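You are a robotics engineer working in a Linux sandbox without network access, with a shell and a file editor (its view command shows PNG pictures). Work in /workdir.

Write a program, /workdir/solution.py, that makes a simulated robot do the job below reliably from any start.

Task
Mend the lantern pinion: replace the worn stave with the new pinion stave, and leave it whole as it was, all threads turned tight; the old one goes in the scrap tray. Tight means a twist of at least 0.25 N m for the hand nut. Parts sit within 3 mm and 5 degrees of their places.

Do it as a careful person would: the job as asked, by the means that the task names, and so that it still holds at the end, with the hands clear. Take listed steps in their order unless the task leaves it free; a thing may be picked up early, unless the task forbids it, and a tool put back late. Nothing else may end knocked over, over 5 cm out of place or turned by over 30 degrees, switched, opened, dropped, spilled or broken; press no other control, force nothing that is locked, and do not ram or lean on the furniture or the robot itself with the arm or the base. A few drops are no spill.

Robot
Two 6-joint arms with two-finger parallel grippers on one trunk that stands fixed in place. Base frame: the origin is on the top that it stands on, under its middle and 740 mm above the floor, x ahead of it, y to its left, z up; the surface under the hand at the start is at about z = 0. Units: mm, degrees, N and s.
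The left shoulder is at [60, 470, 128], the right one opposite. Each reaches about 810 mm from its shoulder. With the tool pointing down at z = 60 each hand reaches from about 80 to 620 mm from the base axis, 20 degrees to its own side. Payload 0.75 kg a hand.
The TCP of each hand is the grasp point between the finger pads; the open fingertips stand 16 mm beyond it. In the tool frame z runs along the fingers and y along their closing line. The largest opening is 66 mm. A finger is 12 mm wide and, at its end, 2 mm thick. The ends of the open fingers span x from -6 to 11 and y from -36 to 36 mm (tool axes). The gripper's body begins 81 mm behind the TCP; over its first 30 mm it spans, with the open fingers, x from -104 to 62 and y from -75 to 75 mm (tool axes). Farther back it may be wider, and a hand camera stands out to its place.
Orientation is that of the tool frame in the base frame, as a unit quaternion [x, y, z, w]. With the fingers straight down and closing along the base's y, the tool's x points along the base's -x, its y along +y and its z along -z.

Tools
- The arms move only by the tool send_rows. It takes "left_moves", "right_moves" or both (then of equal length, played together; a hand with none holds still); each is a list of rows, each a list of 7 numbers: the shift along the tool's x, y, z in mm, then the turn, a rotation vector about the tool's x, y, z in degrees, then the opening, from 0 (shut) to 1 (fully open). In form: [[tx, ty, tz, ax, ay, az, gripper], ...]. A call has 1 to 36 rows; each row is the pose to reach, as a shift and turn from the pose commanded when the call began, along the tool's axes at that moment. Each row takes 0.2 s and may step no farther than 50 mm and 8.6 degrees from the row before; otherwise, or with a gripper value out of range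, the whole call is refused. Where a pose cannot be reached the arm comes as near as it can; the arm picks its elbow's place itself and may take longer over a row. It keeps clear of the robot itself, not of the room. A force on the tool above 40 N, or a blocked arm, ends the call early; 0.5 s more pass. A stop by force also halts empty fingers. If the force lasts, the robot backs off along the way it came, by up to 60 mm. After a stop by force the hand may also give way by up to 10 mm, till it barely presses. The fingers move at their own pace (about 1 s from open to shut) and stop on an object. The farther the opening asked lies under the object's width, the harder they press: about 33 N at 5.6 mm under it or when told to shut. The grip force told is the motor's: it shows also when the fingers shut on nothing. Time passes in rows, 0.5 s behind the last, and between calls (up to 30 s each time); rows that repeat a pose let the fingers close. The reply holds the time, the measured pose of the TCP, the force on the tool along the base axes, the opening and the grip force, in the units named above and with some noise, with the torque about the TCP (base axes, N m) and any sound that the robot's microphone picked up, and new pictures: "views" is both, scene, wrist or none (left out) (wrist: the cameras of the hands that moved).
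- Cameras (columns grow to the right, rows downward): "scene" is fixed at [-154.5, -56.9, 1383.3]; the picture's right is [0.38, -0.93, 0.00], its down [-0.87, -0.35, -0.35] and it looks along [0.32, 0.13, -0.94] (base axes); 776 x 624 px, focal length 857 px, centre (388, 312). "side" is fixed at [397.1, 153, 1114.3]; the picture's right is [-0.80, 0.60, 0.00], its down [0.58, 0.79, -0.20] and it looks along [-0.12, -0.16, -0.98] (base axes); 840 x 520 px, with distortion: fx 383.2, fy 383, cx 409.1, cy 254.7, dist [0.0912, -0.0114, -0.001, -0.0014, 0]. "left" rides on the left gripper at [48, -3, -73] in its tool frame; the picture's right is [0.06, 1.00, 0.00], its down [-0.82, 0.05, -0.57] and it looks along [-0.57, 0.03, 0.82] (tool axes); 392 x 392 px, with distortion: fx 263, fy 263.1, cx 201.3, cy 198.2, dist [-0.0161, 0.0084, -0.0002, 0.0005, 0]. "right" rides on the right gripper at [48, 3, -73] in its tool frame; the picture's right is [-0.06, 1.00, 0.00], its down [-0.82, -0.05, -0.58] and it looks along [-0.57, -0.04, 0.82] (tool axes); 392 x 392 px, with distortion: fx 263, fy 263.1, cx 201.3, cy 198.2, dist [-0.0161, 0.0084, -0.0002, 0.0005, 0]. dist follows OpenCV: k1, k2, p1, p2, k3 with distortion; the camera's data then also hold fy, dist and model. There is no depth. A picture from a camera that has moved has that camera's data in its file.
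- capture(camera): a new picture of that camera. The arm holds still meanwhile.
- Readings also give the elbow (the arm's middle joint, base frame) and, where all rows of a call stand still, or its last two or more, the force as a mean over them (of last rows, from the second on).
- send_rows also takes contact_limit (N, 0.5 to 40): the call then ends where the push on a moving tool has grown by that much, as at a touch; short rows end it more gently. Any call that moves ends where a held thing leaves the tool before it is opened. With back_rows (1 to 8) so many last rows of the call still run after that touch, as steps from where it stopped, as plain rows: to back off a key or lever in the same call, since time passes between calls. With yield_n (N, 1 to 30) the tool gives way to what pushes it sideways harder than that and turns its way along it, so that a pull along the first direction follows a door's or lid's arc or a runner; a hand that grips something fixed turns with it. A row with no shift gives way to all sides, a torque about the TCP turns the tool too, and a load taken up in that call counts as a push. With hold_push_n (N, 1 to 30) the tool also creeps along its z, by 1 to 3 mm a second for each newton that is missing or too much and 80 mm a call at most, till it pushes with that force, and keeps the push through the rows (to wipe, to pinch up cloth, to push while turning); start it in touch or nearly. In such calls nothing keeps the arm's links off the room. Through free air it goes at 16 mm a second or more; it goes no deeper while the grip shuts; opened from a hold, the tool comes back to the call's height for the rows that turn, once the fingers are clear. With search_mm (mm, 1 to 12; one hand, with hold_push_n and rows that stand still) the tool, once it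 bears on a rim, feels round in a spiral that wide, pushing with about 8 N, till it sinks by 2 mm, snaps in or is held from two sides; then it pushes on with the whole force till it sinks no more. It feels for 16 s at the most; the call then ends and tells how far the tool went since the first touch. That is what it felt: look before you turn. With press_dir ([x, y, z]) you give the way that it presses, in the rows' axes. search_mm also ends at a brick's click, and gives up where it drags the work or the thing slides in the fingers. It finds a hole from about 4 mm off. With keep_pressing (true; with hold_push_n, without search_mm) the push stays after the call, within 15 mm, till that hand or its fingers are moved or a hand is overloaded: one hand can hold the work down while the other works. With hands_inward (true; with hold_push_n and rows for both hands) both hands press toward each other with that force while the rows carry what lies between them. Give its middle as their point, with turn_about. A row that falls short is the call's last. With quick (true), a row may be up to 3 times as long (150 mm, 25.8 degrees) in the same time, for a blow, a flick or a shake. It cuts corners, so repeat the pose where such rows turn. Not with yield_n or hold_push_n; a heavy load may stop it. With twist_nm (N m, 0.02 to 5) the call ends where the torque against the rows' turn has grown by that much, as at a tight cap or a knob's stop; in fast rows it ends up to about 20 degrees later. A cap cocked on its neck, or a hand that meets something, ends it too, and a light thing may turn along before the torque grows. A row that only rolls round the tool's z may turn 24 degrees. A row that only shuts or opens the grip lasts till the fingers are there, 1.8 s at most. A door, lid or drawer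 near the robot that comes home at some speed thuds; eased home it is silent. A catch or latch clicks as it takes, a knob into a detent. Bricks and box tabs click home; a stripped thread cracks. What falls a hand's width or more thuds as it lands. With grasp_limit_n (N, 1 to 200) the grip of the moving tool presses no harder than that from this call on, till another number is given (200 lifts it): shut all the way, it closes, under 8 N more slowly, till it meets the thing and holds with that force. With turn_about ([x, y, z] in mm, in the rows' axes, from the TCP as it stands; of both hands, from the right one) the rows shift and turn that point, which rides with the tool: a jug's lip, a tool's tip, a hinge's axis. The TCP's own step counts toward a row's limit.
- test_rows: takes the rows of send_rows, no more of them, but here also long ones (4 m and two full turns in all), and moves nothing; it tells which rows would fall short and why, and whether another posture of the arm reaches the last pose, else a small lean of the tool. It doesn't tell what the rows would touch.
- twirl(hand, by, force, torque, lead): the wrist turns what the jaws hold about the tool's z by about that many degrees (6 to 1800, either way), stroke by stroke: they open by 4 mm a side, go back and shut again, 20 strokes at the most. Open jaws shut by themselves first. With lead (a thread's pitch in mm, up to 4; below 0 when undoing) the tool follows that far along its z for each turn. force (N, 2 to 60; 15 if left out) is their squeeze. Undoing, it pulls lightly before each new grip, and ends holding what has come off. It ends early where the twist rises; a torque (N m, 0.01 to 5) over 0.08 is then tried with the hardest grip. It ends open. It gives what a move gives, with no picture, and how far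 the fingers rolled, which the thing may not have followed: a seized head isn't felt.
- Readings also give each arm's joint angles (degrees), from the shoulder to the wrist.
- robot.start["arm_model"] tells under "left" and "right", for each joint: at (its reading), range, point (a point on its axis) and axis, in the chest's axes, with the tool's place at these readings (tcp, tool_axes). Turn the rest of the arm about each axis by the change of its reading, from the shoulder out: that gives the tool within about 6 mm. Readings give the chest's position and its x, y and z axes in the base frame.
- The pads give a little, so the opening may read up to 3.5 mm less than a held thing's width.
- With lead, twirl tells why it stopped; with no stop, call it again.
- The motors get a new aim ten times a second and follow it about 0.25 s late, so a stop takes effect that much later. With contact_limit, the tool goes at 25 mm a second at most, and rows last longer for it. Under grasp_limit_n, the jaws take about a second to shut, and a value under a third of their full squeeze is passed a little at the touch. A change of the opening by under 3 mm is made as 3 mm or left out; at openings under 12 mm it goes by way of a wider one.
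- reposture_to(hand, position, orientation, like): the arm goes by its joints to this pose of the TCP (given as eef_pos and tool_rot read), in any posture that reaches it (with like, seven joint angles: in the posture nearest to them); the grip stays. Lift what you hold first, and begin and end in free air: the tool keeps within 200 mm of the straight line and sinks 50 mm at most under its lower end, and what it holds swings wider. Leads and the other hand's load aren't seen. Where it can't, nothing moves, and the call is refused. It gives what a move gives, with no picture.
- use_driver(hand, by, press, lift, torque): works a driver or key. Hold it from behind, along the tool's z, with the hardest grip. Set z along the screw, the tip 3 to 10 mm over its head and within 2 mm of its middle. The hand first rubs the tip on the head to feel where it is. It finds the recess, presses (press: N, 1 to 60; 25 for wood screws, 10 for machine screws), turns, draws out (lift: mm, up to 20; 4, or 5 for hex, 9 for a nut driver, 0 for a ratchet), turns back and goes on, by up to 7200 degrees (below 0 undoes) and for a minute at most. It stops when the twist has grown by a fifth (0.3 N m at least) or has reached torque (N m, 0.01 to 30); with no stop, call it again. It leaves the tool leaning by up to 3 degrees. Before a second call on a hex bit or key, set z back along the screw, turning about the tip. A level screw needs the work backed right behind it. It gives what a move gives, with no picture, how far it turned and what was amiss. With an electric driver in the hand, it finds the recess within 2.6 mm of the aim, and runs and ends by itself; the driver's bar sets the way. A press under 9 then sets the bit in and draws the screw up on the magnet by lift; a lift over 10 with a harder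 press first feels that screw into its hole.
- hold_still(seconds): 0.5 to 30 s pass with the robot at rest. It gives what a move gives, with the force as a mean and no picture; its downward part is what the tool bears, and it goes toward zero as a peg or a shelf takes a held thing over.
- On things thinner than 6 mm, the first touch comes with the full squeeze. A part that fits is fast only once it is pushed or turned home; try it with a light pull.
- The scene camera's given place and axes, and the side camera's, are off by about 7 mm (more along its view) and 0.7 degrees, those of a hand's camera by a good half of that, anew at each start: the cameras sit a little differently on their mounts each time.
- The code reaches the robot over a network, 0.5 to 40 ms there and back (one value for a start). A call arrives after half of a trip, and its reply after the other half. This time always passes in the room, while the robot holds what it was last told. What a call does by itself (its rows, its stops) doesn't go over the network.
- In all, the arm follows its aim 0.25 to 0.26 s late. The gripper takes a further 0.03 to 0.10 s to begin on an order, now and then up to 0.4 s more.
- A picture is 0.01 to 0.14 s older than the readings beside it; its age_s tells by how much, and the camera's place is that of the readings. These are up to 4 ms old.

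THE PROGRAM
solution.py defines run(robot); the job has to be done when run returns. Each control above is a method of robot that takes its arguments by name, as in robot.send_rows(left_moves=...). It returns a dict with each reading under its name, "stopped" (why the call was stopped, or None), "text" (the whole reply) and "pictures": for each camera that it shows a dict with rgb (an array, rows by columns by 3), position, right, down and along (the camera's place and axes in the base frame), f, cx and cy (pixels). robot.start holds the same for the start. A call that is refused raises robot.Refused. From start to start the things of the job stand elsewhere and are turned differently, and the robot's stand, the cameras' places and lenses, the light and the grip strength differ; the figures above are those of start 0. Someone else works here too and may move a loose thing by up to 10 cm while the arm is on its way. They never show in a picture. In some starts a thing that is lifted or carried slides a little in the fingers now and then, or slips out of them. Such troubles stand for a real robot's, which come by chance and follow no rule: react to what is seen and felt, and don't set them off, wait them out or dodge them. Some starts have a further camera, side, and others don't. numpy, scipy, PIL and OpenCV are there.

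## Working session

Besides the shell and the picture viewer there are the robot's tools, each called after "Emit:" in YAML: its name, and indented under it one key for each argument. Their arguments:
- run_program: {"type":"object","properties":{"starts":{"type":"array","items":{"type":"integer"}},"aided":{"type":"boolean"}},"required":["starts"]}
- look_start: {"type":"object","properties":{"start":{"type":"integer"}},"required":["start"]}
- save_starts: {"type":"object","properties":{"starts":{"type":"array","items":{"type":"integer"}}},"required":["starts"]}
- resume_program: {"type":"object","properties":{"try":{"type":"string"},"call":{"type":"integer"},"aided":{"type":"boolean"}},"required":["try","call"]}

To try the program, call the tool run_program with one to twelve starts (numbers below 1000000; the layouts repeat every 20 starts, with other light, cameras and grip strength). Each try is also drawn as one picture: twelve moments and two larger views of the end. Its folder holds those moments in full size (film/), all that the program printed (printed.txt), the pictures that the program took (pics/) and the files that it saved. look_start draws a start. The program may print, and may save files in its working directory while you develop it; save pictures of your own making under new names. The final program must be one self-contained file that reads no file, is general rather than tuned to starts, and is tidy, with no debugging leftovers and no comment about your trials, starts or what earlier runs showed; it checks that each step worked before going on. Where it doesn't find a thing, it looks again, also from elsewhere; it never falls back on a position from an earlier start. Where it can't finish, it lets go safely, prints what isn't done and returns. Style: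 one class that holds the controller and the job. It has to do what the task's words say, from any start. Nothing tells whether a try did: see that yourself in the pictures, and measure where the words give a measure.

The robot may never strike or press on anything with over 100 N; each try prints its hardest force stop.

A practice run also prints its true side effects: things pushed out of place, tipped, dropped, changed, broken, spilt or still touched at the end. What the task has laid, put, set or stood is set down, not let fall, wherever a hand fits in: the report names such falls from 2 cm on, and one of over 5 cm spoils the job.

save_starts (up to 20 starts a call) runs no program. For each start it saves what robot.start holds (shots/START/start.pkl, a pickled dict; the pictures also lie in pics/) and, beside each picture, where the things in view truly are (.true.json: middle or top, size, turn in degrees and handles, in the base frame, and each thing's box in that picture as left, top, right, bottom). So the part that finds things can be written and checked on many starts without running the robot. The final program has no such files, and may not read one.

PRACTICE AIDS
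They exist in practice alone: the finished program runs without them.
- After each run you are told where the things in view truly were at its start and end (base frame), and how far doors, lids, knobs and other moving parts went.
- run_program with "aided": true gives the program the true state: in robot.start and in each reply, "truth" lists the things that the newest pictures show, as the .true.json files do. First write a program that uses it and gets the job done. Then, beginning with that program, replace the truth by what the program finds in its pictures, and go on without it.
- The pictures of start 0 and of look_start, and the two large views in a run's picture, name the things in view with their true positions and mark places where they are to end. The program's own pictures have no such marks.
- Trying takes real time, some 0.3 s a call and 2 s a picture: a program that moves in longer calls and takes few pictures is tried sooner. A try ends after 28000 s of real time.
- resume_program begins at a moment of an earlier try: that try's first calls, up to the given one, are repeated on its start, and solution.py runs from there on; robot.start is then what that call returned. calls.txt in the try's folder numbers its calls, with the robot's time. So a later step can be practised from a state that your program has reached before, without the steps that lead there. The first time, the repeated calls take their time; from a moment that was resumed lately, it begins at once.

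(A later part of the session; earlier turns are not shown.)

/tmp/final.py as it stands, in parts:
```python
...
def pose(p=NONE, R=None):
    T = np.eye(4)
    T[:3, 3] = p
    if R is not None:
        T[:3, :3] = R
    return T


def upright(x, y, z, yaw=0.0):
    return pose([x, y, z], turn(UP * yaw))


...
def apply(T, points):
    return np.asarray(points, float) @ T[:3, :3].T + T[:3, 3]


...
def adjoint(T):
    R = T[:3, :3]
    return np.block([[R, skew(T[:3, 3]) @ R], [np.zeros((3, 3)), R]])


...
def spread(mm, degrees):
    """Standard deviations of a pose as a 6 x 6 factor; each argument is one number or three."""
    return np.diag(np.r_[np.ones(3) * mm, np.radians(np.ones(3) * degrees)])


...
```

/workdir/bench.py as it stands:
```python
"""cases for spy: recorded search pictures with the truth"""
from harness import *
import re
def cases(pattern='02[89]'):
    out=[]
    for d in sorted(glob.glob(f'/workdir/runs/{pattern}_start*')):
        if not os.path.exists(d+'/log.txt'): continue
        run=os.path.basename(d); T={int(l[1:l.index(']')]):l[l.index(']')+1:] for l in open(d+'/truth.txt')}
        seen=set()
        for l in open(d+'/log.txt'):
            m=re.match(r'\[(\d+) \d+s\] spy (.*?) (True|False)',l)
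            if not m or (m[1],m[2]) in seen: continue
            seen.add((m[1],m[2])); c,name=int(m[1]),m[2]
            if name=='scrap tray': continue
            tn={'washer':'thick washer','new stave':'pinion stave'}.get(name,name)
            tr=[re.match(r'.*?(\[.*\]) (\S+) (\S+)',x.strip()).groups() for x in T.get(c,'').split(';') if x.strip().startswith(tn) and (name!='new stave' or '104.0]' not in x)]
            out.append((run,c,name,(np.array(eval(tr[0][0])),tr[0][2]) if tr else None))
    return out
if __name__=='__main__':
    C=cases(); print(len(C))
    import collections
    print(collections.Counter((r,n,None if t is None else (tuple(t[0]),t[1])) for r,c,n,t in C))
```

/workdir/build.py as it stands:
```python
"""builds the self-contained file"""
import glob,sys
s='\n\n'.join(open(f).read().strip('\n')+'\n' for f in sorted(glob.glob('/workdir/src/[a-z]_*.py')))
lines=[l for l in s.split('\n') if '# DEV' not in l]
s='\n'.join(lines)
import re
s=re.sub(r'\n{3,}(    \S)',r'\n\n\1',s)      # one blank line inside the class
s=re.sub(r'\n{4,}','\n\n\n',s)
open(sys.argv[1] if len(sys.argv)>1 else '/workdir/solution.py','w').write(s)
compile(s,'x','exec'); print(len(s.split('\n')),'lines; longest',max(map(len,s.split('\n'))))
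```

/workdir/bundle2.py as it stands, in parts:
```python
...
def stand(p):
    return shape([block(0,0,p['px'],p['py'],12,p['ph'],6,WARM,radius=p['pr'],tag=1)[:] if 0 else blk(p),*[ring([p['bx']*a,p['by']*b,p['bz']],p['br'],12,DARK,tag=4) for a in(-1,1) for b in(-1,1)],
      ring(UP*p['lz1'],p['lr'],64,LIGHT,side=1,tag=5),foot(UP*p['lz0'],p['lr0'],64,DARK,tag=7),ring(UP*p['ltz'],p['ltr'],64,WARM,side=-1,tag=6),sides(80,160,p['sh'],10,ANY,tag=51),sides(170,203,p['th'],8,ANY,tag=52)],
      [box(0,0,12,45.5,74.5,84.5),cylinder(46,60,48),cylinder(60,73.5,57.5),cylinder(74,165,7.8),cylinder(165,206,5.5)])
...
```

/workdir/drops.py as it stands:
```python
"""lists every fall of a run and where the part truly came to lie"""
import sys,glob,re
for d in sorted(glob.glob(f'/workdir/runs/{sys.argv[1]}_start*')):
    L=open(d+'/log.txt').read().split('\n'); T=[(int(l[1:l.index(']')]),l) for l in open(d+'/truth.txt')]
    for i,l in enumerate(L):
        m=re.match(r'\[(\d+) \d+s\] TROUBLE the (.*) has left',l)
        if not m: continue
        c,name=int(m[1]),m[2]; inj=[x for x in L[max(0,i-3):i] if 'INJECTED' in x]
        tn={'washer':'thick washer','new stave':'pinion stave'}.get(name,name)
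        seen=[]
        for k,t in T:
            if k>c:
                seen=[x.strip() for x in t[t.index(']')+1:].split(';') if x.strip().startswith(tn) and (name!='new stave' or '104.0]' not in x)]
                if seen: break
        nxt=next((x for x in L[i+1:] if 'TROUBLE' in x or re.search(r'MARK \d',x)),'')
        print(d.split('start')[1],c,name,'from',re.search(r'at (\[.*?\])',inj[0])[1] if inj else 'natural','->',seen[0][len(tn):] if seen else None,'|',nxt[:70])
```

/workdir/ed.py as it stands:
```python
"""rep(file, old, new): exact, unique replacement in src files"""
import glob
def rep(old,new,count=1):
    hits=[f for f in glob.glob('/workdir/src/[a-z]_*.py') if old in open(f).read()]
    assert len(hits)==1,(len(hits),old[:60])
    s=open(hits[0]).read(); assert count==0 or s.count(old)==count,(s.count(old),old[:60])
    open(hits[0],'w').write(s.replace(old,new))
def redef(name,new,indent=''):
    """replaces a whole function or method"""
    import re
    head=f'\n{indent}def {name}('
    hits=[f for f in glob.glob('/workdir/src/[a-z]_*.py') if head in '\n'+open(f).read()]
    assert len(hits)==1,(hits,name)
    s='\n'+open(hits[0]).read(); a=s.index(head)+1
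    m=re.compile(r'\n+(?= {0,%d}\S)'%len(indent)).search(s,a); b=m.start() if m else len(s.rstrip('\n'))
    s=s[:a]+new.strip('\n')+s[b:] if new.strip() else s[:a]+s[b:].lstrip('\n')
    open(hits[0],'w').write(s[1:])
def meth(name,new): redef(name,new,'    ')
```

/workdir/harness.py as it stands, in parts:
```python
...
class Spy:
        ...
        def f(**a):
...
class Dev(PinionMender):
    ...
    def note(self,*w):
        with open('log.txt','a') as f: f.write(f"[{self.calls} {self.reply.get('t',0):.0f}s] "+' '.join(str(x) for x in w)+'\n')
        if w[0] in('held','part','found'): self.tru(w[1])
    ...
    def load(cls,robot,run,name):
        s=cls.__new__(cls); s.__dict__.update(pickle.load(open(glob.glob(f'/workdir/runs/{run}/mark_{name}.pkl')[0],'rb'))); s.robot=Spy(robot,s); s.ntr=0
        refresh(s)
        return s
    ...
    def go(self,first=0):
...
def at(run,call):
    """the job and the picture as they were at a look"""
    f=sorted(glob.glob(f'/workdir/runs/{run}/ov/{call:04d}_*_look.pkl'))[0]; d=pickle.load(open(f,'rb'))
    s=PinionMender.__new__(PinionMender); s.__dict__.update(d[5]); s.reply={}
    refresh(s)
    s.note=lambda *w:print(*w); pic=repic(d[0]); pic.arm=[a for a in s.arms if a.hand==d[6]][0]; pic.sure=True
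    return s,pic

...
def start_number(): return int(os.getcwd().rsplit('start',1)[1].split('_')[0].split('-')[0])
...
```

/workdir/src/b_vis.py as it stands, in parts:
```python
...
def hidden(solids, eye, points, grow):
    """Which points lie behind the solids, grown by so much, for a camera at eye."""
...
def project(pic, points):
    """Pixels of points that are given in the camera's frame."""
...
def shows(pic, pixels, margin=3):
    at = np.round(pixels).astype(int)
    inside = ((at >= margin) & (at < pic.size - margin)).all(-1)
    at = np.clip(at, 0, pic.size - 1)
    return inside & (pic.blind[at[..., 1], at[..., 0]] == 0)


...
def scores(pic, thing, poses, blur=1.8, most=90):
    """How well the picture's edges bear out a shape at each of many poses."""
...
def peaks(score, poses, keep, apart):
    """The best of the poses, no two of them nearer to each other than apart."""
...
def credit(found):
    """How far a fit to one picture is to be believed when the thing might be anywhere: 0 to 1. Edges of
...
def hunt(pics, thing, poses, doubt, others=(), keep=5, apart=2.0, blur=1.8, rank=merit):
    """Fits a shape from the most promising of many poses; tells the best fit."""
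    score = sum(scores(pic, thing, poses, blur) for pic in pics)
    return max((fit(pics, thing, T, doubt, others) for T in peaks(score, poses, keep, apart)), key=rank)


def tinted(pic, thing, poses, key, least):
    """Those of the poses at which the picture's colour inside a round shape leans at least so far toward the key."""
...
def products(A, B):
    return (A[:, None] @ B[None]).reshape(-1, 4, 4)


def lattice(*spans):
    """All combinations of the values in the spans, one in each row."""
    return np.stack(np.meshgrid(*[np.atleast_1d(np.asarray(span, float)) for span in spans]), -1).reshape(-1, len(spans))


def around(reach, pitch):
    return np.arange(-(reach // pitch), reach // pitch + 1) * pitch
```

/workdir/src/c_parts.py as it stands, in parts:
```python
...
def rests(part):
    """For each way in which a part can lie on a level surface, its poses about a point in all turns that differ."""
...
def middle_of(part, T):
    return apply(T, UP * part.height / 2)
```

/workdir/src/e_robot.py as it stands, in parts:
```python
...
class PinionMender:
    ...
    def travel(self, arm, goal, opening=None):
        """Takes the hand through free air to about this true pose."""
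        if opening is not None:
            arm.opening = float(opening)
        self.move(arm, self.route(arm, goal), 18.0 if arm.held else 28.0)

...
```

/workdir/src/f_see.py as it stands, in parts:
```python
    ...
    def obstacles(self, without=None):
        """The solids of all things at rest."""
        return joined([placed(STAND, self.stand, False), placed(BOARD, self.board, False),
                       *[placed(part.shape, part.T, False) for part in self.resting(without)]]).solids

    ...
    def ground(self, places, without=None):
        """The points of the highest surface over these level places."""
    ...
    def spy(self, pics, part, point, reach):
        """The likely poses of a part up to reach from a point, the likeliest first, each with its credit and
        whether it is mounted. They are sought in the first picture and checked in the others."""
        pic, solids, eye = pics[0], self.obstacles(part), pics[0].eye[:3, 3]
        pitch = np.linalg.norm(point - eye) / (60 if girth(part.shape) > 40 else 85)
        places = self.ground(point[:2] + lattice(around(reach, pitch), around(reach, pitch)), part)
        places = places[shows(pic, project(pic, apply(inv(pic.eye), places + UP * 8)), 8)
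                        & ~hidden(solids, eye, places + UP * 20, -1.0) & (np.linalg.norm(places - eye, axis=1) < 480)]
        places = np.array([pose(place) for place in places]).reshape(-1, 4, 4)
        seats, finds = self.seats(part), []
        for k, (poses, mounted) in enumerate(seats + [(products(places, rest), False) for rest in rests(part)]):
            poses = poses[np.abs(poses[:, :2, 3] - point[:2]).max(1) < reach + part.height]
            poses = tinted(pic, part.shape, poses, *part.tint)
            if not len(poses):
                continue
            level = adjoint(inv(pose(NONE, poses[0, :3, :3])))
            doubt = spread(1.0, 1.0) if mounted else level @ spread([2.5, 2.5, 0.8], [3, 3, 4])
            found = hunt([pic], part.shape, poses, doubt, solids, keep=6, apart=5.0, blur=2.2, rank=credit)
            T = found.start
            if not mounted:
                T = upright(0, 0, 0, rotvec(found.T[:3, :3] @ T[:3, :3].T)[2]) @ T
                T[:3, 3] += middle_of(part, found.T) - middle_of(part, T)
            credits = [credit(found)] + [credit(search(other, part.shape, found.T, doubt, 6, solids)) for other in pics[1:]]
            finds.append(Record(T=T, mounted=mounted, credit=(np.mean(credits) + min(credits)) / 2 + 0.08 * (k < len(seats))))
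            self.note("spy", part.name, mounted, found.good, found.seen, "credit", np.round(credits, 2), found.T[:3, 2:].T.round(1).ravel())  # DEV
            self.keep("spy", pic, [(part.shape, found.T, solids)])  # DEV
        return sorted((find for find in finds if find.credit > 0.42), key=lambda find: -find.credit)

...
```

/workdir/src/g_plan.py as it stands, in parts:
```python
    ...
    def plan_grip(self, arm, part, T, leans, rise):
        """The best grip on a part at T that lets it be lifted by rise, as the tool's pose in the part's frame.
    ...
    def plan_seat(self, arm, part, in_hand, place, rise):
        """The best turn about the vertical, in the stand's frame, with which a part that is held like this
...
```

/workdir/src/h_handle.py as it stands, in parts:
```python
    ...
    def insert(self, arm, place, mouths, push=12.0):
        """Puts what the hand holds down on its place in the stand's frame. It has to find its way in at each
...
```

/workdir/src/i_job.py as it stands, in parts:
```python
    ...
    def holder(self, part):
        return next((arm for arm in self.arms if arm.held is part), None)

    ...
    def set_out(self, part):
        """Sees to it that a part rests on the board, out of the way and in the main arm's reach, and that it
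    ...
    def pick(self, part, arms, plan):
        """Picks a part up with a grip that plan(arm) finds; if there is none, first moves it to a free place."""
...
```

```bash
cd /workdir && cat > t19.py <<'EOF'
from bench import *
import random
random.seed(0)
C=[c for c in cases() if c[3] is not None and c[2] in('hand nut','thread cap','washer') or c[0]=='029_start101' and c[2]=='new stave' and c[3] is not None and c[3][1]=='90']
by={}
for run,c,name,(m,tilt) in C:
    try: s,pic=at(run,c)
    except IndexError: continue
    part=s.parts[name]; px=project(pic,apply(inv(pic.eye),m[None])); d=np.linalg.norm(pic.eye[:3,3]-m)
    vis=shows(pic,px,12)[0] and not hidden(s.obstacles(part),pic.eye[:3,3],m[None],0.)[0] and d<450 and apply(inv(pic.eye),m)[2]>50
    by.setdefault((run,name,tuple(m),tilt,bool(vis)),[]).append((c,round(d)))
out=[]
for k,v in by.items():
    u=[]
    for x in v:
        if all(abs(x[1]-y[1])>2 for y in u): u.append(x)
    u=u[:8 if k[4] else 3]
    print(k[0],k[1],np.array(k[2]),k[3],k[4],u); out+=[(k[0],c,k[1],np.array(k[2]),float(k[3]),k[4],d) for c,d in u]
pickle.dump(out,open('bench.pkl','wb')); print(len(out))
EOF
python3 t19.py
```

```text
028_start59 hand nut [299. 202.  21.] 180 False [(227, 290), (229, 197), (231, 403)]
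028_start59 hand nut [289.  11. 185.] 180 False [(984, 227), (986, 336), (993, 312)]
028_start68 hand nut [ 443. -180.   21.] 0 True [(776, 329), (778, 207)]
029_start100 thread cap [ 320. -390.   23.] 93 False [(58, 344), (60, 575), (62, 347)]
029_start100 thread cap [ 320. -390.   23.] 93 True [(72, 397), (84, 344), (86, 189)]
029_start101 hand nut [ 462. -240.   21.] 0 True [(205, 320), (207, 202)]
029_start101 washer [ 431. -216.   16.] 0 True [(254, 329), (256, 210)]
029_start101 hand nut [ 462. -241.   21.] 0 True [(258, 332), (260, 204)]
029_start101 new stave [ 269. -198.   21.] 90 True [(474, 342), (479, 417), (481, 308), (486, 355), (488, 234), (492, 253), (503, 424), (505, 240)]
029_start101 new stave [ 269. -198.   21.] 90 False [(476, 205), (483, 111), (490, 488)]
029_start102 washer [ 406. -136.   16.] 0 True [(306, 332), (308, 215)]
029_start103 thread cap [ 243. -150.   22.] 0 True [(59, 342), (61, 193)]
029_start110 thread cap [ 458. -285.   22.] 0 True [(64, 323), (66, 194)]
029_start110 hand nut [290. -90. 195.] 0 False [(192, 344), (194, 205)]
029_start110 hand nut [ 287. -256.   21.] 0 True [(270, 335), (272, 207)]
029_start113 thread cap [266. 169.  24.] 134 True [(60, 335), (64, 318), (66, 376), (68, 195), (70, 304), (74, 188), (92, 289), (111, 185)]
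029_start113 thread cap [266. 169.  24.] 134 False [(62, 380), (76, 339), (78, 452)]
029_start114 hand nut [ 151. -354.    9.] 0 False [(220, 313), (222, 473), (224, 521)]
029_start114 hand nut [ 151. -354.    9.] 0 True [(234, 403), (247, 319), (249, 250)]
029_start116 thread cap [ 263. -105.   58.] 0 True [(58, 330), (60, 187)]
029_start116 hand nut [ 254. -124.   57.] 0 True [(253, 305), (255, 201)]
029_start116 hand nut [ 251. -140.   29.] 90 True [(299, 339), (305, 315), (307, 204), (312, 221), (314, 304), (317, 200), (325, 182), (333, 226)]
029_start116 hand nut [ 251. -140.   29.] 90 False [(301, 353), (303, 405), (319, 330)]
73
```

```bash
cd /workdir && cat > t20.py <<'EOF'
from harness import *
B=pickle.load(open('bench.pkl','rb'))
sel=sys.argv[1] if len(sys.argv)>1 else ''
for run,c,name,m,tilt,vis,d in B:
    if not vis or sel not in run+name: continue
    s,pic=at(run,c); part=s.parts[name]; solids=s.obstacles(part); eye=pic.eye[:3,3]
    reach=250 if d>270 else 25; point=m+[3,-2,0]
    pitch=np.linalg.norm(point-eye)/85
    places = s.ground(point[:2] + lattice(around(reach, pitch), around(reach, pitch)), part)
    places = places[shows(pic, project(pic, apply(inv(pic.eye), places + UP * 8)), 8) & ~hidden(solids, eye, places + UP * 20, -1.0) & (np.linalg.norm(places - eye, axis=1) < 480)]
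    places = np.array([pose(place) for place in places]).reshape(-1, 4, 4)
    txt=f'{run[4:]} {c} {name[:8]:8} d{d} tilt{tilt:.0f}:'
    t=time.time()
    for tl,rest in zip(part.tilts,rests(part)):
        poses=tinted(pic,part.shape,products(places,rest),*part.tint)
        if not len(poses): continue
        level = adjoint(inv(pose(NONE, poses[0, :3, :3]))); doubt=level @ spread([2.5, 2.5, 0.8], [3, 3, 4])
        P=peaks(scores(pic,part.shape,poses,2.2),poses,24,10.0)
        F=[fit([pic],part.shape,T,doubt,solids) for T in P]; cr=np.array([credit(f) for f in F])
        ok=np.array([np.linalg.norm(middle_of(part,f.T)-m)<9 for f in F])
        b=np.argmax(cr*ok); txt+=f' | {"*" if abs(tl-tilt)<20 else " "}{tl} n{len(poses)//1000}k near '+(f'{cr[b]:.2f}@{b} first@{np.argmax(ok)}' if ok.any() else '-')+f' false {max(cr[~ok],default=0):.2f}'
    print(txt,f'{time.time()-t:.1f}s',flush=True)
EOF
python3 t20.py nut
```

```text
start68 776 hand nut d329 tilt0: | *0 n20k near 0.77@0 first@0 false 0.39 |  90 n125k near - false 0.25 |  180 n19k near 0.38@1 first@0 false 0.22 12.0s
start68 778 hand nut d207 tilt0: | *0 n1k near 0.86@1 first@0 false 0.30 |  90 n5k near 0.25@3 first@3 false 0.27 |  180 n1k near 0.58@0 first@0 false 0.21 1.5s
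start101 205 hand nut d320 tilt0: | *0 n22k near 0.79@1 first@0 false 0.32 |  90 n137k near - false 0.37 |  180 n21k near 0.34@0 first@0 false 0.19 11.5s
start101 207 hand nut d202 tilt0: | *0 n1k near 0.89@0 first@0 false 0.21 |  90 n6k near 0.30@2 first@2 false 0.27 |  180 n1k near 0.44@0 first@0 false 0.18 1.5s
start101 258 hand nut d332 tilt0: | *0 n20k near 0.79@0 first@0 false 0.36 |  90 n125k near - false 0.29 |  180 n19k near 0.42@0 first@0 false 0.22 11.4s
start101 260 hand nut d204 tilt0: | *0 n1k near 0.84@1 first@0 false 0.30 |  90 n6k near 0.18@11 first@11 false 0.30 |  180 n1k near 0.52@0 first@0 false 0.17 2.1s
start110 270 hand nut d335 tilt0: | *0 n15k near 0.78@2 first@0 false 0.51 |  90 n88k near - false 0.44 |  180 n15k near 0.35@1 first@0 false 0.28 10.1s
start110 272 hand nut d207 tilt0: | *0 n1k near 0.90@0 first@0 false 0.27 |  90 n6k near 0.15@7 first@7 false 0.26 |  180 n1k near 0.44@0 first@0 false 0.17 2.1s
start114 234 hand nut d403 tilt0: | *0 n5k near 0.74@0 first@0 false 0.45 |  90 n29k near 0.30@9 first@9 false 0.46 |  180 n5k near 0.51@0 first@0 false 0.41 4.2s
start114 247 hand nut d319 tilt0: | *0 n10k near 0.78@0 first@0 false 0.41 |  90 n61k near 0.14@20 first@20 false 0.36 |  180 n10k near 0.54@0 first@0 false 0.30 7.2s
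start114 249 hand nut d250 tilt0: | *0 n0k near 0.91@1 first@0 false 0.44 |  90 n5k near 0.13@11 first@11 false 0.35 |  180 n0k near 0.72@1 first@0 false 0.24 1.9s
start116 253 hand nut d305 tilt0: | *0 n17k near 0.85@0 first@0 false 0.43 |  90 n104k near - false 0.42 |  180 n18k near 0.24@1 first@0 false 0.28 11.2s
start116 255 hand nut d201 tilt0: | *0 n1k near 0.87@0 first@0 false 0.37 |  90 n8k near 0.14@14 first@14 false 0.51 |  180 n1k near 0.63@0 first@0 false 0.29 2.2s
start116 299 hand nut d339 tilt90: |  0 n15k near - false 0.50 | *90 n88k near 0.43@22 first@22 false 0.31 |  180 n15k near - false 0.27 9.6s
start116 305 hand nut d315 tilt90: |  0 n14k near - false 0.34 | *90 n83k near 0.73@7 first@0 false 0.42 |  180 n14k near - false 0.29 9.1s
start116 307 hand nut d204 tilt90: |  0 n1k near - false 0.31 | *90 n6k near 0.49@7 first@1 false 0.40 |  180 n0k near - false 0.27 1.9s
start116 312 hand nut d221 tilt90: |  0 n0k near - false 0.32 | *90 n5k near 0.65@0 first@0 false 0.39 |  180 n1k near 0.21@2 first@0 false 0.34 1.8s
start116 314 hand nut d304 tilt90: |  0 n3k near 0.30@9 first@9 false 0.41 | *90 n23k near 0.83@2 first@1 false 0.28 |  180 n3k near - false 0.26 3.9s
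start116 317 hand nut d200 tilt90: |  0 n1k near 0.15@7 first@7 false 0.36 | *90 n6k near 0.83@1 first@0 false 0.56 |  180 n1k near 0.16@18 first@18 false 0.33 2.0s
start116 325 hand nut d182 tilt90: |  0 n1k near 0.15@4 first@4 false 0.30 | *90 n6k near 0.60@1 first@1 false 0.37 |  180 n1k near - false 0.25 2.0s
start116 333 hand nut d226 tilt90: |  0 n0k near 0.23@5 first@5 false 0.39 | *90 n3k near 0.63@0 first@0 false 0.25 |  180 n0k near 0.20@2 first@2 false 0.25 1.6s
```

```bash
cd /workdir && python3 - <<'EOF'
from ed import *
rep("found = hunt([pic], part.shape, poses, doubt, solids, keep=6, apart=5.0, blur=2.2, rank=credit)",
    "found = hunt([pic], part.shape, poses, doubt, solids, keep=14, apart=9.0, blur=2.2, rank=credit)")
EOF
cat >> harness.py <<'EOF'
class Marathon(Dev):
    """dev only: lets parts fall again and again, to practise the recovery"""
    plan=(('thread cap',1),('hand nut',5),('washer',2))
    def steps(self):
        S=PinionMender.steps(self); out=S[:2]
        for name,n in self.plan:
            out.append((f'taking off the {name}',self.remove,name))
            for k in range(n): out+=[('raise',self.hoist,name),('again',self.again,name)]
        return out[self.first:]
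    def mark(self,name):
        if isinstance(name,int): name=len(self.steps())+self.first-name; self.ntr0=self.ntr
        d={k:v for k,v in self.__dict__.items() if k!='robot'}
        pickle.dump(d,open(f'mark_{name}.pkl','wb')); self.note('MARK',name,'call',self.calls)
    ntr0=0
    def trouble(self,t):
        self.note('TROUBLE',t); self.ntr+=1; self.mark(f't{self.ntr}')
        if self.ntr-self.ntr0>=self.most: raise KeyboardInterrupt
    def hoist(self,name):
        part=self.parts[name]; self.drops={}
        if not self.holder(part):
            self.set_out(part); self.pick(part,[self.main],lambda arm:self.plan_grip(arm,part,part.T,LEANS,HOVER))
        arm=self.main; place=UP*part.seat
        yaw=self.plan_seat(arm,part,part.in_hand,place,SHAFT_TOP+18-part.seat)
        self.travel(arm,self.stand@upright(0,0,SHAFT_TOP+14,yaw)@inv(part.in_hand))
        g=np.random.default_rng(start_number()*1000+self.calls)
        self.drops={(name,'off'):[[int(g.integers(1,14)),True]]}
    def again(self,name): self.set_out(self.parts[name])
EOF
cat > solution.py <<'EOF'
import sys; sys.path.insert(0,'/workdir')
from harness import *
def run(robot):
    j=Marathon(robot); j.most=5; j.go()
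EOF
python3 build.py /tmp/x.py
```

```text
1938 lines; longest 139
```

Emit:
run_program:
  starts: [120,121,122,123,129,132,135,137]
  aided: true

```text
start 120: the program ran to its end; ended at 813 s after 612 calls; force stops 1, the hardest at 51 N; side effects: none; picture: runs/030_start120/film.png
truly, at the start (base frame, mm): pinion stave middle [300.0, -245.0, 55.0], turned -90.0 degrees; pinion stave middle [290.0, -81.0, 104.0], turned -90.0 degrees; pinion stave middle [326.0, -60.0, 104.0], turned -90.0 degrees; pinion stave middle [326.0, -19.0, 104.0], turned -90.0 degrees; pinion stave middle [290.0, 1.0, 104.0], turned -90.0 degrees; pinion stave middle [255.0, -19.0, 104.0], turned -90.0 degrees; top disc middle [290.0, -40.0, 151.0], turned -90.0 degrees; thick washer middle [290.0, -40.0, 172.0], turned -90.0 degrees; hand nut middle [290.0, -40.0, 185.0], turned -90.0 degrees; thread cap middle [290.0, -40.0, 206.0], turned -90.0 degrees; worn stave middle [255.0, -60.0, 104.0], turned -90.0 degrees; scrap tray top [260.0, 230.0, 16.0], turned -90.0 degrees; pinion stand middle [290.0, -40.0, 109.0], turned -90.0 degrees; pinion repair board middle [345.0, -40.0, 12.0], turned -90.0 degrees; scrap tray middle [260.0, 230.0, 28.0], turned -90.0 degrees
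truly, at the end (base frame, mm): pinion stave middle [301.0, -245.0, 55.0], turned -95.0 degrees; pinion stave middle [290.0, -81.0, 104.0], turned -90.0 degrees; pinion stave middle [326.0, -60.0, 104.0], turned -90.0 degrees; pinion stave middle [326.0, -19.0, 104.0], turned -90.0 degrees; pinion stave middle [290.0, 1.0, 104.0], turned -90.0 degrees; pinion stave middle [255.0, -19.0, 104.0], turned -90.0 degrees; top disc middle [290.0, -40.0, 151.0], turned -90.0 degrees; thick washer middle [291.0, -40.0, 172.0], turned -90.0 degrees; hand nut middle [315.0, -204.0, 29.0], turned 57.0 degrees; thread cap middle [224.0, -179.0, 22.0], turned -94.0 degrees; worn stave middle [255.0, -60.0, 104.0], turned -90.0 degrees; scrap tray top [260.0, 230.0, 16.0], turned -90.0 degrees; scrap tray middle [260.0, 230.0, 28.0], turned -90.0 degrees
the thread cap has left the fingers. | the hand nut has left the fingers. | the fingers don't get round the hand nut. | the fingers missed the hand nut. | the hand nut isn't where it was. | no hand gets at the hand nut. | too many troubles

start 121: the program ran to its end; ended at 3686 s after 2313 calls; force stops 0; side effects: pinion nut is still touched; picture: runs/030_start121/film.png
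truly, at the start (base frame, mm): pinion stave middle [300.0, -245.0, 55.0], turned -90.0 degrees; pinion stave middle [290.0, -81.0, 104.0], turned -90.0 degrees; pinion stave middle [326.0, -61.0, 104.0], turned -90.0 degrees; pinion stave middle [326.0, -20.0, 104.0], turned -90.0 degrees; pinion stave middle [290.0, 1.0, 104.0], turned -90.0 degrees; pinion stave middle [254.0, -20.0, 104.0], turned -90.0 degrees; top disc middle [290.0, -40.0, 151.0], turned -90.0 degrees; thick washer middle [290.0, -40.0, 172.0], turned -90.0 degrees; hand nut middle [290.0, -40.0, 185.0], turned -90.0 degrees; thread cap middle [290.0, -40.0, 206.0], turned -90.0 degrees; worn stave middle [254.0, -61.0, 104.0], turned -90.0 degrees; scrap tray top [260.0, 230.0, 16.0], turned -90.0 degrees; scrap tray middle [260.0, 230.0, 28.0], turned -90.0 degrees
truly, at the end (base frame, mm): pinion stave middle [300.0, -245.0, 55.0], turned -90.0 degrees; pinion stave middle [290.0, -81.0, 104.0], turned -90.0 degrees; pinion stave middle [326.0, -60.0, 104.0], turned -90.0 degrees; pinion stave middle [325.0, -20.0, 104.0], turned -90.0 degrees; pinion stave middle [290.0, 1.0, 104.0], turned -90.0 degrees; pinion stave middle [254.0, -20.0, 104.0], turned -90.0 degrees; top disc middle [290.0, -40.0, 151.0], turned -90.0 degrees; thick washer middle [290.0, -40.0, 172.0], turned -90.0 degrees; hand nut middle [252.0, -177.0, 53.0], turned -79.0 degrees; thread cap middle [332.0, -355.0, 22.0], turned -92.0 degrees; worn stave middle [255.0, -60.0, 104.0], turned -90.0 degrees; scrap tray top [260.0, 230.0, 16.0], turned -90.0 degrees; pinion stand middle [290.0, -40.0, 109.0], turned -90.0 degrees; pinion repair board middle [345.0, -40.0, 12.0], turned -90.0 degrees; scrap tray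 middle [260.0, 230.0, 28.0], turned -90.0 degrees
truly, parts that move: yellow gift box right front ear turns from 90 (shut) to 0 (open) degrees: -0 at the start, -0 to -0 on the way, -0 at the end; yellow gift box front wall turns from 90 (shut) to 0 (open) degrees: -0 at the start, -0 to -0 on the way, -0 at the end
the thread cap has left the fingers. | the hand nut has left the fingers. | the hand nut isn't where it was. | the hand nut has left the fingers. | the hand nut can't be set upright. | too many troubles

start 122: the program ran to its end; ended at 1854 s after 1595 calls; force stops 0; side effects: pinion cap is still touched; picture: runs/030_start122/film.png
truly, at the start (base frame, mm): pinion stave middle [300.0, -245.0, 55.0], turned -90.0 degrees; pinion stave middle [290.0, -81.0, 104.0], turned -90.0 degrees; pinion stave middle [326.0, -60.0, 104.0], turned -90.0 degrees; pinion stave middle [326.0, -19.0, 104.0], turned -90.0 degrees; pinion stave middle [290.0, 1.0, 104.0], turned -90.0 degrees; pinion stave middle [255.0, -19.0, 104.0], turned -90.0 degrees; top disc middle [290.0, -40.0, 151.0], turned -90.0 degrees; thick washer middle [290.0, -40.0, 172.0], turned -90.0 degrees; hand nut middle [290.0, -40.0, 185.0], turned -90.0 degrees; thread cap middle [290.0, -40.0, 206.0], turned -90.0 degrees; worn stave middle [255.0, -60.0, 104.0], turned -90.0 degrees; scrap tray top [260.0, 230.0, 16.0], turned -90.0 degrees; pinion stand middle [290.0, -40.0, 109.0], turned -90.0 degrees; pinion repair board middle [345.0, -40.0, 12.0], turned -90.0 degrees; scrap tray middle [260.0, 230.0, 28.0], turned -90.0 degrees
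truly, at the end (base frame, mm): pinion stave middle [300.0, -245.0, 55.0], turned -90.0 degrees; pinion stave middle [290.0, -81.0, 104.0], turned -90.0 degrees; pinion stave middle [325.0, -60.0, 104.0], turned -90.0 degrees; pinion stave middle [325.0, -19.0, 104.0], turned -90.0 degrees; pinion stave middle [290.0, 1.0, 104.0], turned -90.0 degrees; pinion stave middle [254.0, -19.0, 104.0], turned -90.0 degrees; top disc middle [290.0, -40.0, 151.0], turned -90.0 degrees; thick washer middle [290.0, -40.0, 172.0], turned -90.0 degrees; hand nut middle [290.0, -40.0, 185.0], turned -90.0 degrees; thread cap middle [263.0, -181.0, 45.0], turned 100.0 degrees; worn stave middle [254.0, -61.0, 104.0], turned -90.0 degrees; scrap tray top [260.0, 230.0, 16.0], turned -90.0 degrees; pinion stand middle [290.0, -40.0, 109.0], turned -90.0 degrees; pinion repair board middle [345.0, -40.0, 12.0], turned -90.0 degrees; scrap tray middle [260.0, 230.0, 28.0], turned -90.0 degrees
the thread cap has left the fingers. | the thread cap can't be set upright. | too many troubles

start 123: the program ran to its end; ended at 220 s after 129 calls; force stops 0; side effects: none; picture: runs/030_start123/film.png
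truly, at the start (base frame, mm): pinion stave middle [300.0, -245.0, 55.0], turned -90.0 degrees; pinion stave middle [290.0, -81.0, 104.0], turned -90.0 degrees; pinion stave middle [326.0, -60.0, 104.0], turned -90.0 degrees; pinion stave middle [326.0, -19.0, 104.0], turned -90.0 degrees; pinion stave middle [290.0, 1.0, 104.0], turned -90.0 degrees; pinion stave middle [255.0, -19.0, 104.0], turned -90.0 degrees; top disc middle [290.0, -40.0, 151.0], turned -90.0 degrees; thick washer middle [290.0, -40.0, 172.0], turned -90.0 degrees; hand nut middle [290.0, -40.0, 185.0], turned -90.0 degrees; thread cap middle [290.0, -40.0, 206.0], turned -90.0 degrees; worn stave middle [255.0, -60.0, 104.0], turned -90.0 degrees; scrap tray top [260.0, 230.0, 16.0], turned -90.0 degrees; pinion stand middle [290.0, -40.0, 109.0], turned -90.0 degrees; pinion repair board middle [345.0, -40.0, 12.0], turned -90.0 degrees; scrap tray middle [260.0, 230.0, 28.0], turned -90.0 degrees
truly, at the end (base frame, mm): pinion stave middle [300.0, -245.0, 55.0], turned -90.0 degrees; pinion stave middle [290.0, -81.0, 104.0], turned -90.0 degrees; pinion stave middle [326.0, -60.0, 104.0], turned -90.0 degrees; pinion stave middle [325.0, -19.0, 104.0], turned -90.0 degrees; pinion stave middle [290.0, 1.0, 104.0], turned -90.0 degrees; pinion stave middle [254.0, -19.0, 104.0], turned -90.0 degrees; top disc middle [290.0, -40.0, 151.0], turned -90.0 degrees; thick washer middle [290.0, -40.0, 172.0], turned -90.0 degrees; hand nut middle [290.0, -40.0, 185.0], turned -90.0 degrees; thread cap middle [232.0, -140.0, 23.0], turned -6.0 degrees; worn stave middle [254.0, -60.0, 104.0], turned -90.0 degrees; scrap tray top [260.0, 230.0, 16.0], turned -90.0 degrees; scrap tray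 middle [260.0, 230.0, 28.0], turned -90.0 degrees
the thread cap has left the fingers. | no hand gets at the thread cap. | too many troubles

start 129: the program ran to its end; ended at 1910 s after 1552 calls; force stops 0; side effects: pinion cap on the floor; picture: runs/030_start129/film.png
truly, at the start (base frame, mm): pinion stave middle [300.0, -245.0, 55.0], turned -90.0 degrees; pinion stave middle [290.0, -81.0, 104.0], turned -90.0 degrees; pinion stave middle [326.0, -61.0, 104.0], turned -90.0 degrees; pinion stave middle [326.0, -20.0, 104.0], turned -90.0 degrees; pinion stave middle [290.0, 1.0, 104.0], turned -90.0 degrees; pinion stave middle [254.0, -20.0, 104.0], turned -90.0 degrees; top disc middle [290.0, -40.0, 151.0], turned -90.0 degrees; thick washer middle [290.0, -40.0, 172.0], turned -90.0 degrees; hand nut middle [290.0, -40.0, 185.0], turned -90.0 degrees; thread cap middle [290.0, -40.0, 206.0], turned -90.0 degrees; worn stave middle [254.0, -61.0, 104.0], turned -90.0 degrees; scrap tray top [260.0, 230.0, 16.0], turned -90.0 degrees; pinion stand middle [290.0, -40.0, 109.0], turned -90.0 degrees; pinion repair board middle [345.0, -40.0, 12.0], turned -90.0 degrees; scrap tray middle [260.0, 230.0, 28.0], turned -90.0 degrees
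truly, at the end (base frame, mm): 
the thread cap has left the fingers. | the thread cap can't be set upright. | the hand nut has left the fingers. | no hand gets at the hand nut. | too many troubles

start 132: the program ran to its end; ended at 683 s after 470 calls; force stops 0; side effects: none; picture: runs/030_start132/film.png
truly, at the start (base frame, mm): pinion stave middle [300.0, -245.0, 55.0], turned -90.0 degrees; pinion stave middle [290.0, -81.0, 104.0], turned -90.0 degrees; pinion stave middle [326.0, -61.0, 104.0], turned -90.0 degrees; pinion stave middle [326.0, -20.0, 104.0], turned -90.0 degrees; pinion stave middle [290.0, 1.0, 104.0], turned -90.0 degrees; pinion stave middle [254.0, -20.0, 104.0], turned -90.0 degrees; top disc middle [290.0, -40.0, 151.0], turned -90.0 degrees; thick washer middle [290.0, -40.0, 172.0], turned -90.0 degrees; hand nut middle [290.0, -40.0, 185.0], turned -90.0 degrees; thread cap middle [290.0, -40.0, 206.0], turned -90.0 degrees; worn stave middle [254.0, -61.0, 104.0], turned -90.0 degrees; scrap tray top [260.0, 230.0, 16.0], turned -90.0 degrees; scrap tray middle [260.0, 230.0, 28.0], turned -90.0 degrees
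truly, at the end (base frame, mm): pinion stave middle [300.0, -245.0, 55.0], turned -90.0 degrees; pinion stave middle [290.0, -81.0, 104.0], turned -90.0 degrees; pinion stave middle [325.0, -61.0, 104.0], turned -90.0 degrees; pinion stave middle [325.0, -20.0, 104.0], turned -90.0 degrees; pinion stave middle [290.0, 1.0, 104.0], turned -90.0 degrees; pinion stave middle [254.0, -20.0, 104.0], turned -90.0 degrees; top disc middle [290.0, -40.0, 151.0], turned -90.0 degrees; thick washer middle [290.0, -40.0, 172.0], turned -90.0 degrees; hand nut middle [246.0, -154.0, 21.0], turned 175.0 degrees; thread cap middle [272.0, -182.0, 22.0], turned -56.0 degrees; worn stave middle [254.0, -61.0, 104.0], turned -90.0 degrees; scrap tray top [260.0, 230.0, 16.0], turned -90.0 degrees; scrap tray middle [260.0, 230.0, 28.0], turned -90.0 degrees; pinion leaflet middle [644.0, 249.0, 133.0], turned -90.0 degrees
the thread cap has left the fingers. | the hand nut has left the fingers. | no hand gets at the hand nut. | too many troubles

start 135: the program ran to its end; ended at 1635 s after 1172 calls; force stops 0; side effects: pinion washer was dropped, not set down; pinion nut was dropped, not set down; picture: runs/030_start135/film.png
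truly, at the start (base frame, mm): pinion stave middle [300.0, -245.0, 55.0], turned -90.0 degrees; pinion stave middle [290.0, -81.0, 104.0], turned -90.0 degrees; pinion stave middle [326.0, -60.0, 104.0], turned -90.0 degrees; pinion stave middle [326.0, -19.0, 104.0], turned -90.0 degrees; pinion stave middle [290.0, 1.0, 104.0], turned -90.0 degrees; pinion stave middle [255.0, -19.0, 104.0], turned -90.0 degrees; top disc middle [290.0, -40.0, 151.0], turned -90.0 degrees; thick washer middle [290.0, -40.0, 172.0], turned -90.0 degrees; hand nut middle [290.0, -40.0, 185.0], turned -90.0 degrees; thread cap middle [290.0, -40.0, 206.0], turned -90.0 degrees; worn stave middle [255.0, -60.0, 104.0], turned -90.0 degrees; scrap tray top [260.0, 230.0, 16.0], turned -90.0 degrees; pinion stand middle [290.0, -40.0, 109.0], turned -90.0 degrees; pinion repair board middle [345.0, -40.0, 12.0], turned -90.0 degrees; scrap tray middle [260.0, 230.0, 28.0], turned -90.0 degrees
truly, at the end (base frame, mm): pinion stave middle [300.0, -245.0, 55.0], turned -90.0 degrees; pinion stave middle [290.0, -81.0, 104.0], turned -90.0 degrees; pinion stave middle [325.0, -60.0, 104.0], turned -90.0 degrees; pinion stave middle [325.0, -20.0, 104.0], turned -90.0 degrees; pinion stave middle [290.0, 1.0, 104.0], turned -90.0 degrees; pinion stave middle [254.0, -20.0, 104.0], turned -90.0 degrees; top disc middle [290.0, -40.0, 151.0], turned -90.0 degrees; thick washer middle [474.0, -320.0, 16.0], turned -3.0 degrees; hand nut middle [464.0, -239.0, 21.0], turned 150.0 degrees; thread cap middle [231.0, -210.0, 22.0], turned -99.0 degrees; worn stave middle [254.0, -61.0, 104.0], turned -90.0 degrees; scrap tray top [260.0, 230.0, 16.0], turned -90.0 degrees; scrap tray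 middle [260.0, 230.0, 28.0], turned -90.0 degrees
the thread cap has left the fingers. | the hand nut has left the fingers. | the hand nut lies the other way round. | the hand nut isn't where it was. | the hand nut has left the fingers. | the washer has left the fingers. | The pinion is mended.

start 137: the program ran to its end; ended at 214 s after 130 calls; force stops 0; side effects: none; picture: runs/030_start137/film.png
truly, at the start (base frame, mm): pinion stave middle [300.0, -245.0, 55.0], turned -90.0 degrees; pinion stave middle [290.0, -81.0, 104.0], turned -90.0 degrees; pinion stave middle [326.0, -61.0, 104.0], turned -90.0 degrees; pinion stave middle [326.0, -20.0, 104.0], turned -90.0 degrees; pinion stave middle [290.0, 1.0, 104.0], turned -90.0 degrees; pinion stave middle [254.0, -20.0, 104.0], turned -90.0 degrees; top disc middle [290.0, -40.0, 151.0], turned -90.0 degrees; thick washer middle [290.0, -40.0, 172.0], turned -90.0 degrees; hand nut middle [290.0, -40.0, 185.0], turned -90.0 degrees; thread cap middle [290.0, -40.0, 206.0], turned -90.0 degrees; worn stave middle [254.0, -61.0, 104.0], turned -90.0 degrees; scrap tray top [260.0, 230.0, 16.0], turned -90.0 degrees; pinion stand middle [290.0, -40.0, 109.0], turned -90.0 degrees; pinion repair board middle [345.0, -40.0, 12.0], turned -90.0 degrees; scrap tray middle [260.0, 230.0, 28.0], turned -90.0 degrees
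truly, at the end (base frame, mm): pinion stave middle [300.0, -245.0, 55.0], turned -90.0 degrees; pinion stave middle [290.0, -81.0, 104.0], turned -90.0 degrees; pinion stave middle [326.0, -60.0, 104.0], turned -90.0 degrees; pinion stave middle [326.0, -19.0, 104.0], turned -90.0 degrees; pinion stave middle [290.0, 1.0, 104.0], turned -90.0 degrees; pinion stave middle [254.0, -19.0, 104.0], turned -90.0 degrees; top disc middle [290.0, -40.0, 151.0], turned -90.0 degrees; thick washer middle [290.0, -40.0, 172.0], turned -90.0 degrees; hand nut middle [290.0, -40.0, 185.0], turned -90.0 degrees; thread cap middle [262.0, -138.0, 24.0], turned 18.0 degrees; worn stave middle [254.0, -60.0, 104.0], turned -90.0 degrees; scrap tray top [260.0, 230.0, 16.0], turned -90.0 degrees; scrap tray middle [260.0, 230.0, 28.0], turned -90.0 degrees; pinion leaflet middle [645.0, 238.0, 133.0], turned -89.0 degrees
the thread cap has left the fingers. | no hand gets at the thread cap. | too many troubles
```

```bash
cd /workdir; python3 drops.py 030; for s in 120 123 132 137; do echo == $s; grep -E "TROUBLE|found|INJ|MARK" runs/030_start$s/log.txt | tail -14 | cut -c1-170; done
```

```text
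120 105 thread cap from [289. -40. 222.] ->  [290.0, -40.0, 207.0] -88.0 0 | [163 240s] MARK 5 call 163
120 387 hand nut from [291. -39. 215.] ->  [343.0, -197.0, 21.0] -122.0 0 | [400 546s] MARK 8 call 400
120 433 hand nut from [289. -41. 214.] ->  [306.0, -195.0, 21.0] 21.0 0 | [446 619s] MARK 10 call 446
121 106 thread cap from [293. -45. 223.] ->  [455.0, -6.0, 23.0] -73.0 90 | [184 279s] MARK 5 call 184
121 386 hand nut from [292. -46. 217.] ->  [153.0, -257.0, 12.0] -170.0 16 | [415 613s] TROUBLE the hand nut isn't where it was
121 547 hand nut from [291. -46. 217.] ->  [244.0, -304.0, 21.0] 25.0 180 | [967 1560s] TROUBLE the hand nut can't be set upright
122 107 thread cap from [290. -40. 222.] ->  [229.0, -195.0, 23.0] -24.0 90 | [464 607s] TROUBLE the thread cap can't be set upright
123 109 thread cap from [292. -39. 223.] ->  [232.0, -140.0, 23.0] -6.0 90 | [123 205s] TROUBLE no hand gets at the thread cap
129 117 thread cap from [291. -47. 223.] ->  [100.0, -295.0, 12.0] 88.0 134 | [484 629s] TROUBLE the thread cap can't be set upright
129 1204 hand nut from [292. -47. 221.] ->  [290.0, -40.0, 195.0] -180.0 0 | [1265 1544s] MARK 8 call 1265
129 1302 hand nut from [292. -47. 220.] -> None | [1387 1710s] MARK 10 call 1387
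129 1422 hand nut from [294. -46. 216.] -> None | [1492 1825s] MARK 12 call 1492
129 1530 hand nut from [292. -47. 221.] -> None | [1546 1896s] TROUBLE no hand gets at the hand nut
132 114 thread cap from [286. -41. 222.] ->  [186.0, -160.0, 22.0] 54.0 180 | [250 355s] MARK 5 call 250
132 445 hand nut from [288. -39. 219.] ->  [246.0, -154.0, 21.0] 175.0 0 | [463 649s] MARK 8 call 463
135 103 thread cap from [285. -39. 220.] ->  [231.0, -210.0, 22.0] -99.0 0 | [117 189s] MARK 5 call 117
135 323 hand nut from [287. -40. 221.] ->  [336.0, -108.0, 57.0] 175.0 0 | [391 542s] MARK 8 call 391
135 428 hand nut from [287. -37. 217.] ->  [360.0, -219.0, 28.0] -112.0 155 | [471 757s] TROUBLE the hand nut lies the other way round
135 653 hand nut from [287. -38. 218.] ->  [273.0, -186.0, 21.0] 61.0 0 | [666 1051s] MARK 12 call 666
135 702 hand nut from [288. -37. 217.] ->  [451.0, -150.0, 21.0] -156.0 0 | [776 1182s] MARK 14 call 776
135 818 hand nut from [287. -37. 219.] ->  [356.0, -121.0, 57.0] -129.0 0 | [889 1311s] MARK 16 call 889
135 985 washer from [286. -36. 213.] ->  [445.0, -18.0, 16.0] 103.0 180 | [1059 1501s] MARK 19 call 1059
135 1099 washer from [284. -37. 214.] ->  [393.0, -116.0, 16.0] 87.0 0 | [1170 1628s] MARK 21 call 1170
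137 110 thread cap from [291. -41. 220.] ->  [262.0, -138.0, 24.0] 18.0 134 | [124 200s] TROUBLE no hand gets at the thread cap
== 120
[446 619s] found hand nut False [   0.     0.     1.   304.3 -195.5   12.2]
[446 619s] MARK 10 call 446
[472 647s] TROUBLE the fingers don't get round the hand nut
[472 647s] MARK t4 call 472
[519 684s] TROUBLE the fingers don't get round the hand nut
[519 684s] MARK t5 call 519
[576 742s] TROUBLE the fingers missed the hand nut
[576 742s] MARK t6 call 576
[590 761s] TROUBLE the hand nut isn't where it was
[590 761s] MARK t7 call 590
[607 792s] found hand nut False [  -0.8    0.6    0.   320.5 -210.3   28.8]
[611 807s] found new stave False [   0.     0.     1.   298.7 -246.1   11.9]
[612 813s] TROUBLE no hand gets at the hand nut
[612 813s] MARK t8 call 612
== 123
[72 134s] MARK 3 call 72
[106 168s] MARK 4 call 106
[109 169s] INJECTED ('thread cap', 'off') at [292. -39. 223.] -> [267.8, -95.9, 261.1] 0.0
[109 179s] TROUBLE the thread cap has left the fingers
[109 179s] MARK t1 call 109
[122 198s] found thread cap False [   0.1    1.     0.   231.9 -150.9   22.5]
[123 205s] TROUBLE no hand gets at the thread cap
[123 205s] MARK t2 call 123
[125 211s] TROUBLE no hand gets at the thread cap
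[125 211s] MARK t3 call 125
[127 216s] TROUBLE no hand gets at the thread cap
[127 216s] MARK t4 call 127
[129 220s] TROUBLE no hand gets at the thread cap
[129 220s] MARK t5 call 129
== 132
[445 610s] MARK t2 call 445
[459 637s] found hand nut False [   0.     0.     1.   242.9 -154.6   12.4]
[463 649s] found thread cap False [   0.     0.     1.   269.4 -182.1   11.4]
[463 649s] MARK 8 call 463
[464 658s] TROUBLE no hand gets at the hand nut
[464 658s] MARK t3 call 464
[464 658s] TROUBLE no hand gets at the hand nut
[464 658s] MARK t4 call 464
[466 669s] TROUBLE no hand gets at the hand nut
[466 669s] MARK t5 call 466
[468 676s] TROUBLE no hand gets at the hand nut
[468 676s] MARK t6 call 468
[470 683s] TROUBLE no hand gets at the hand nut
[470 683s] MARK t7 call 470
== 137
[72 130s] MARK 3 call 72
[107 164s] MARK 4 call 107
[110 165s] INJECTED ('thread cap', 'off') at [291. -41. 220.] -> [251.3, -101.4, 241.1] 0.0
[110 175s] TROUBLE the thread cap has left the fingers
[110 175s] MARK t1 call 110
[123 192s] found thread cap False [  -0.6    0.4   -0.7  268.6 -143.7   30.6]
[124 200s] TROUBLE no hand gets at the thread cap
[124 200s] MARK t2 call 124
[126 205s] TROUBLE no hand gets at the thread cap
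[126 205s] MARK t3 call 126
[128 210s] TROUBLE no hand gets at the thread cap
[128 210s] MARK t4 call 128
[130 214s] TROUBLE no hand gets at the thread cap
[130 214s] MARK t5 call 130
```

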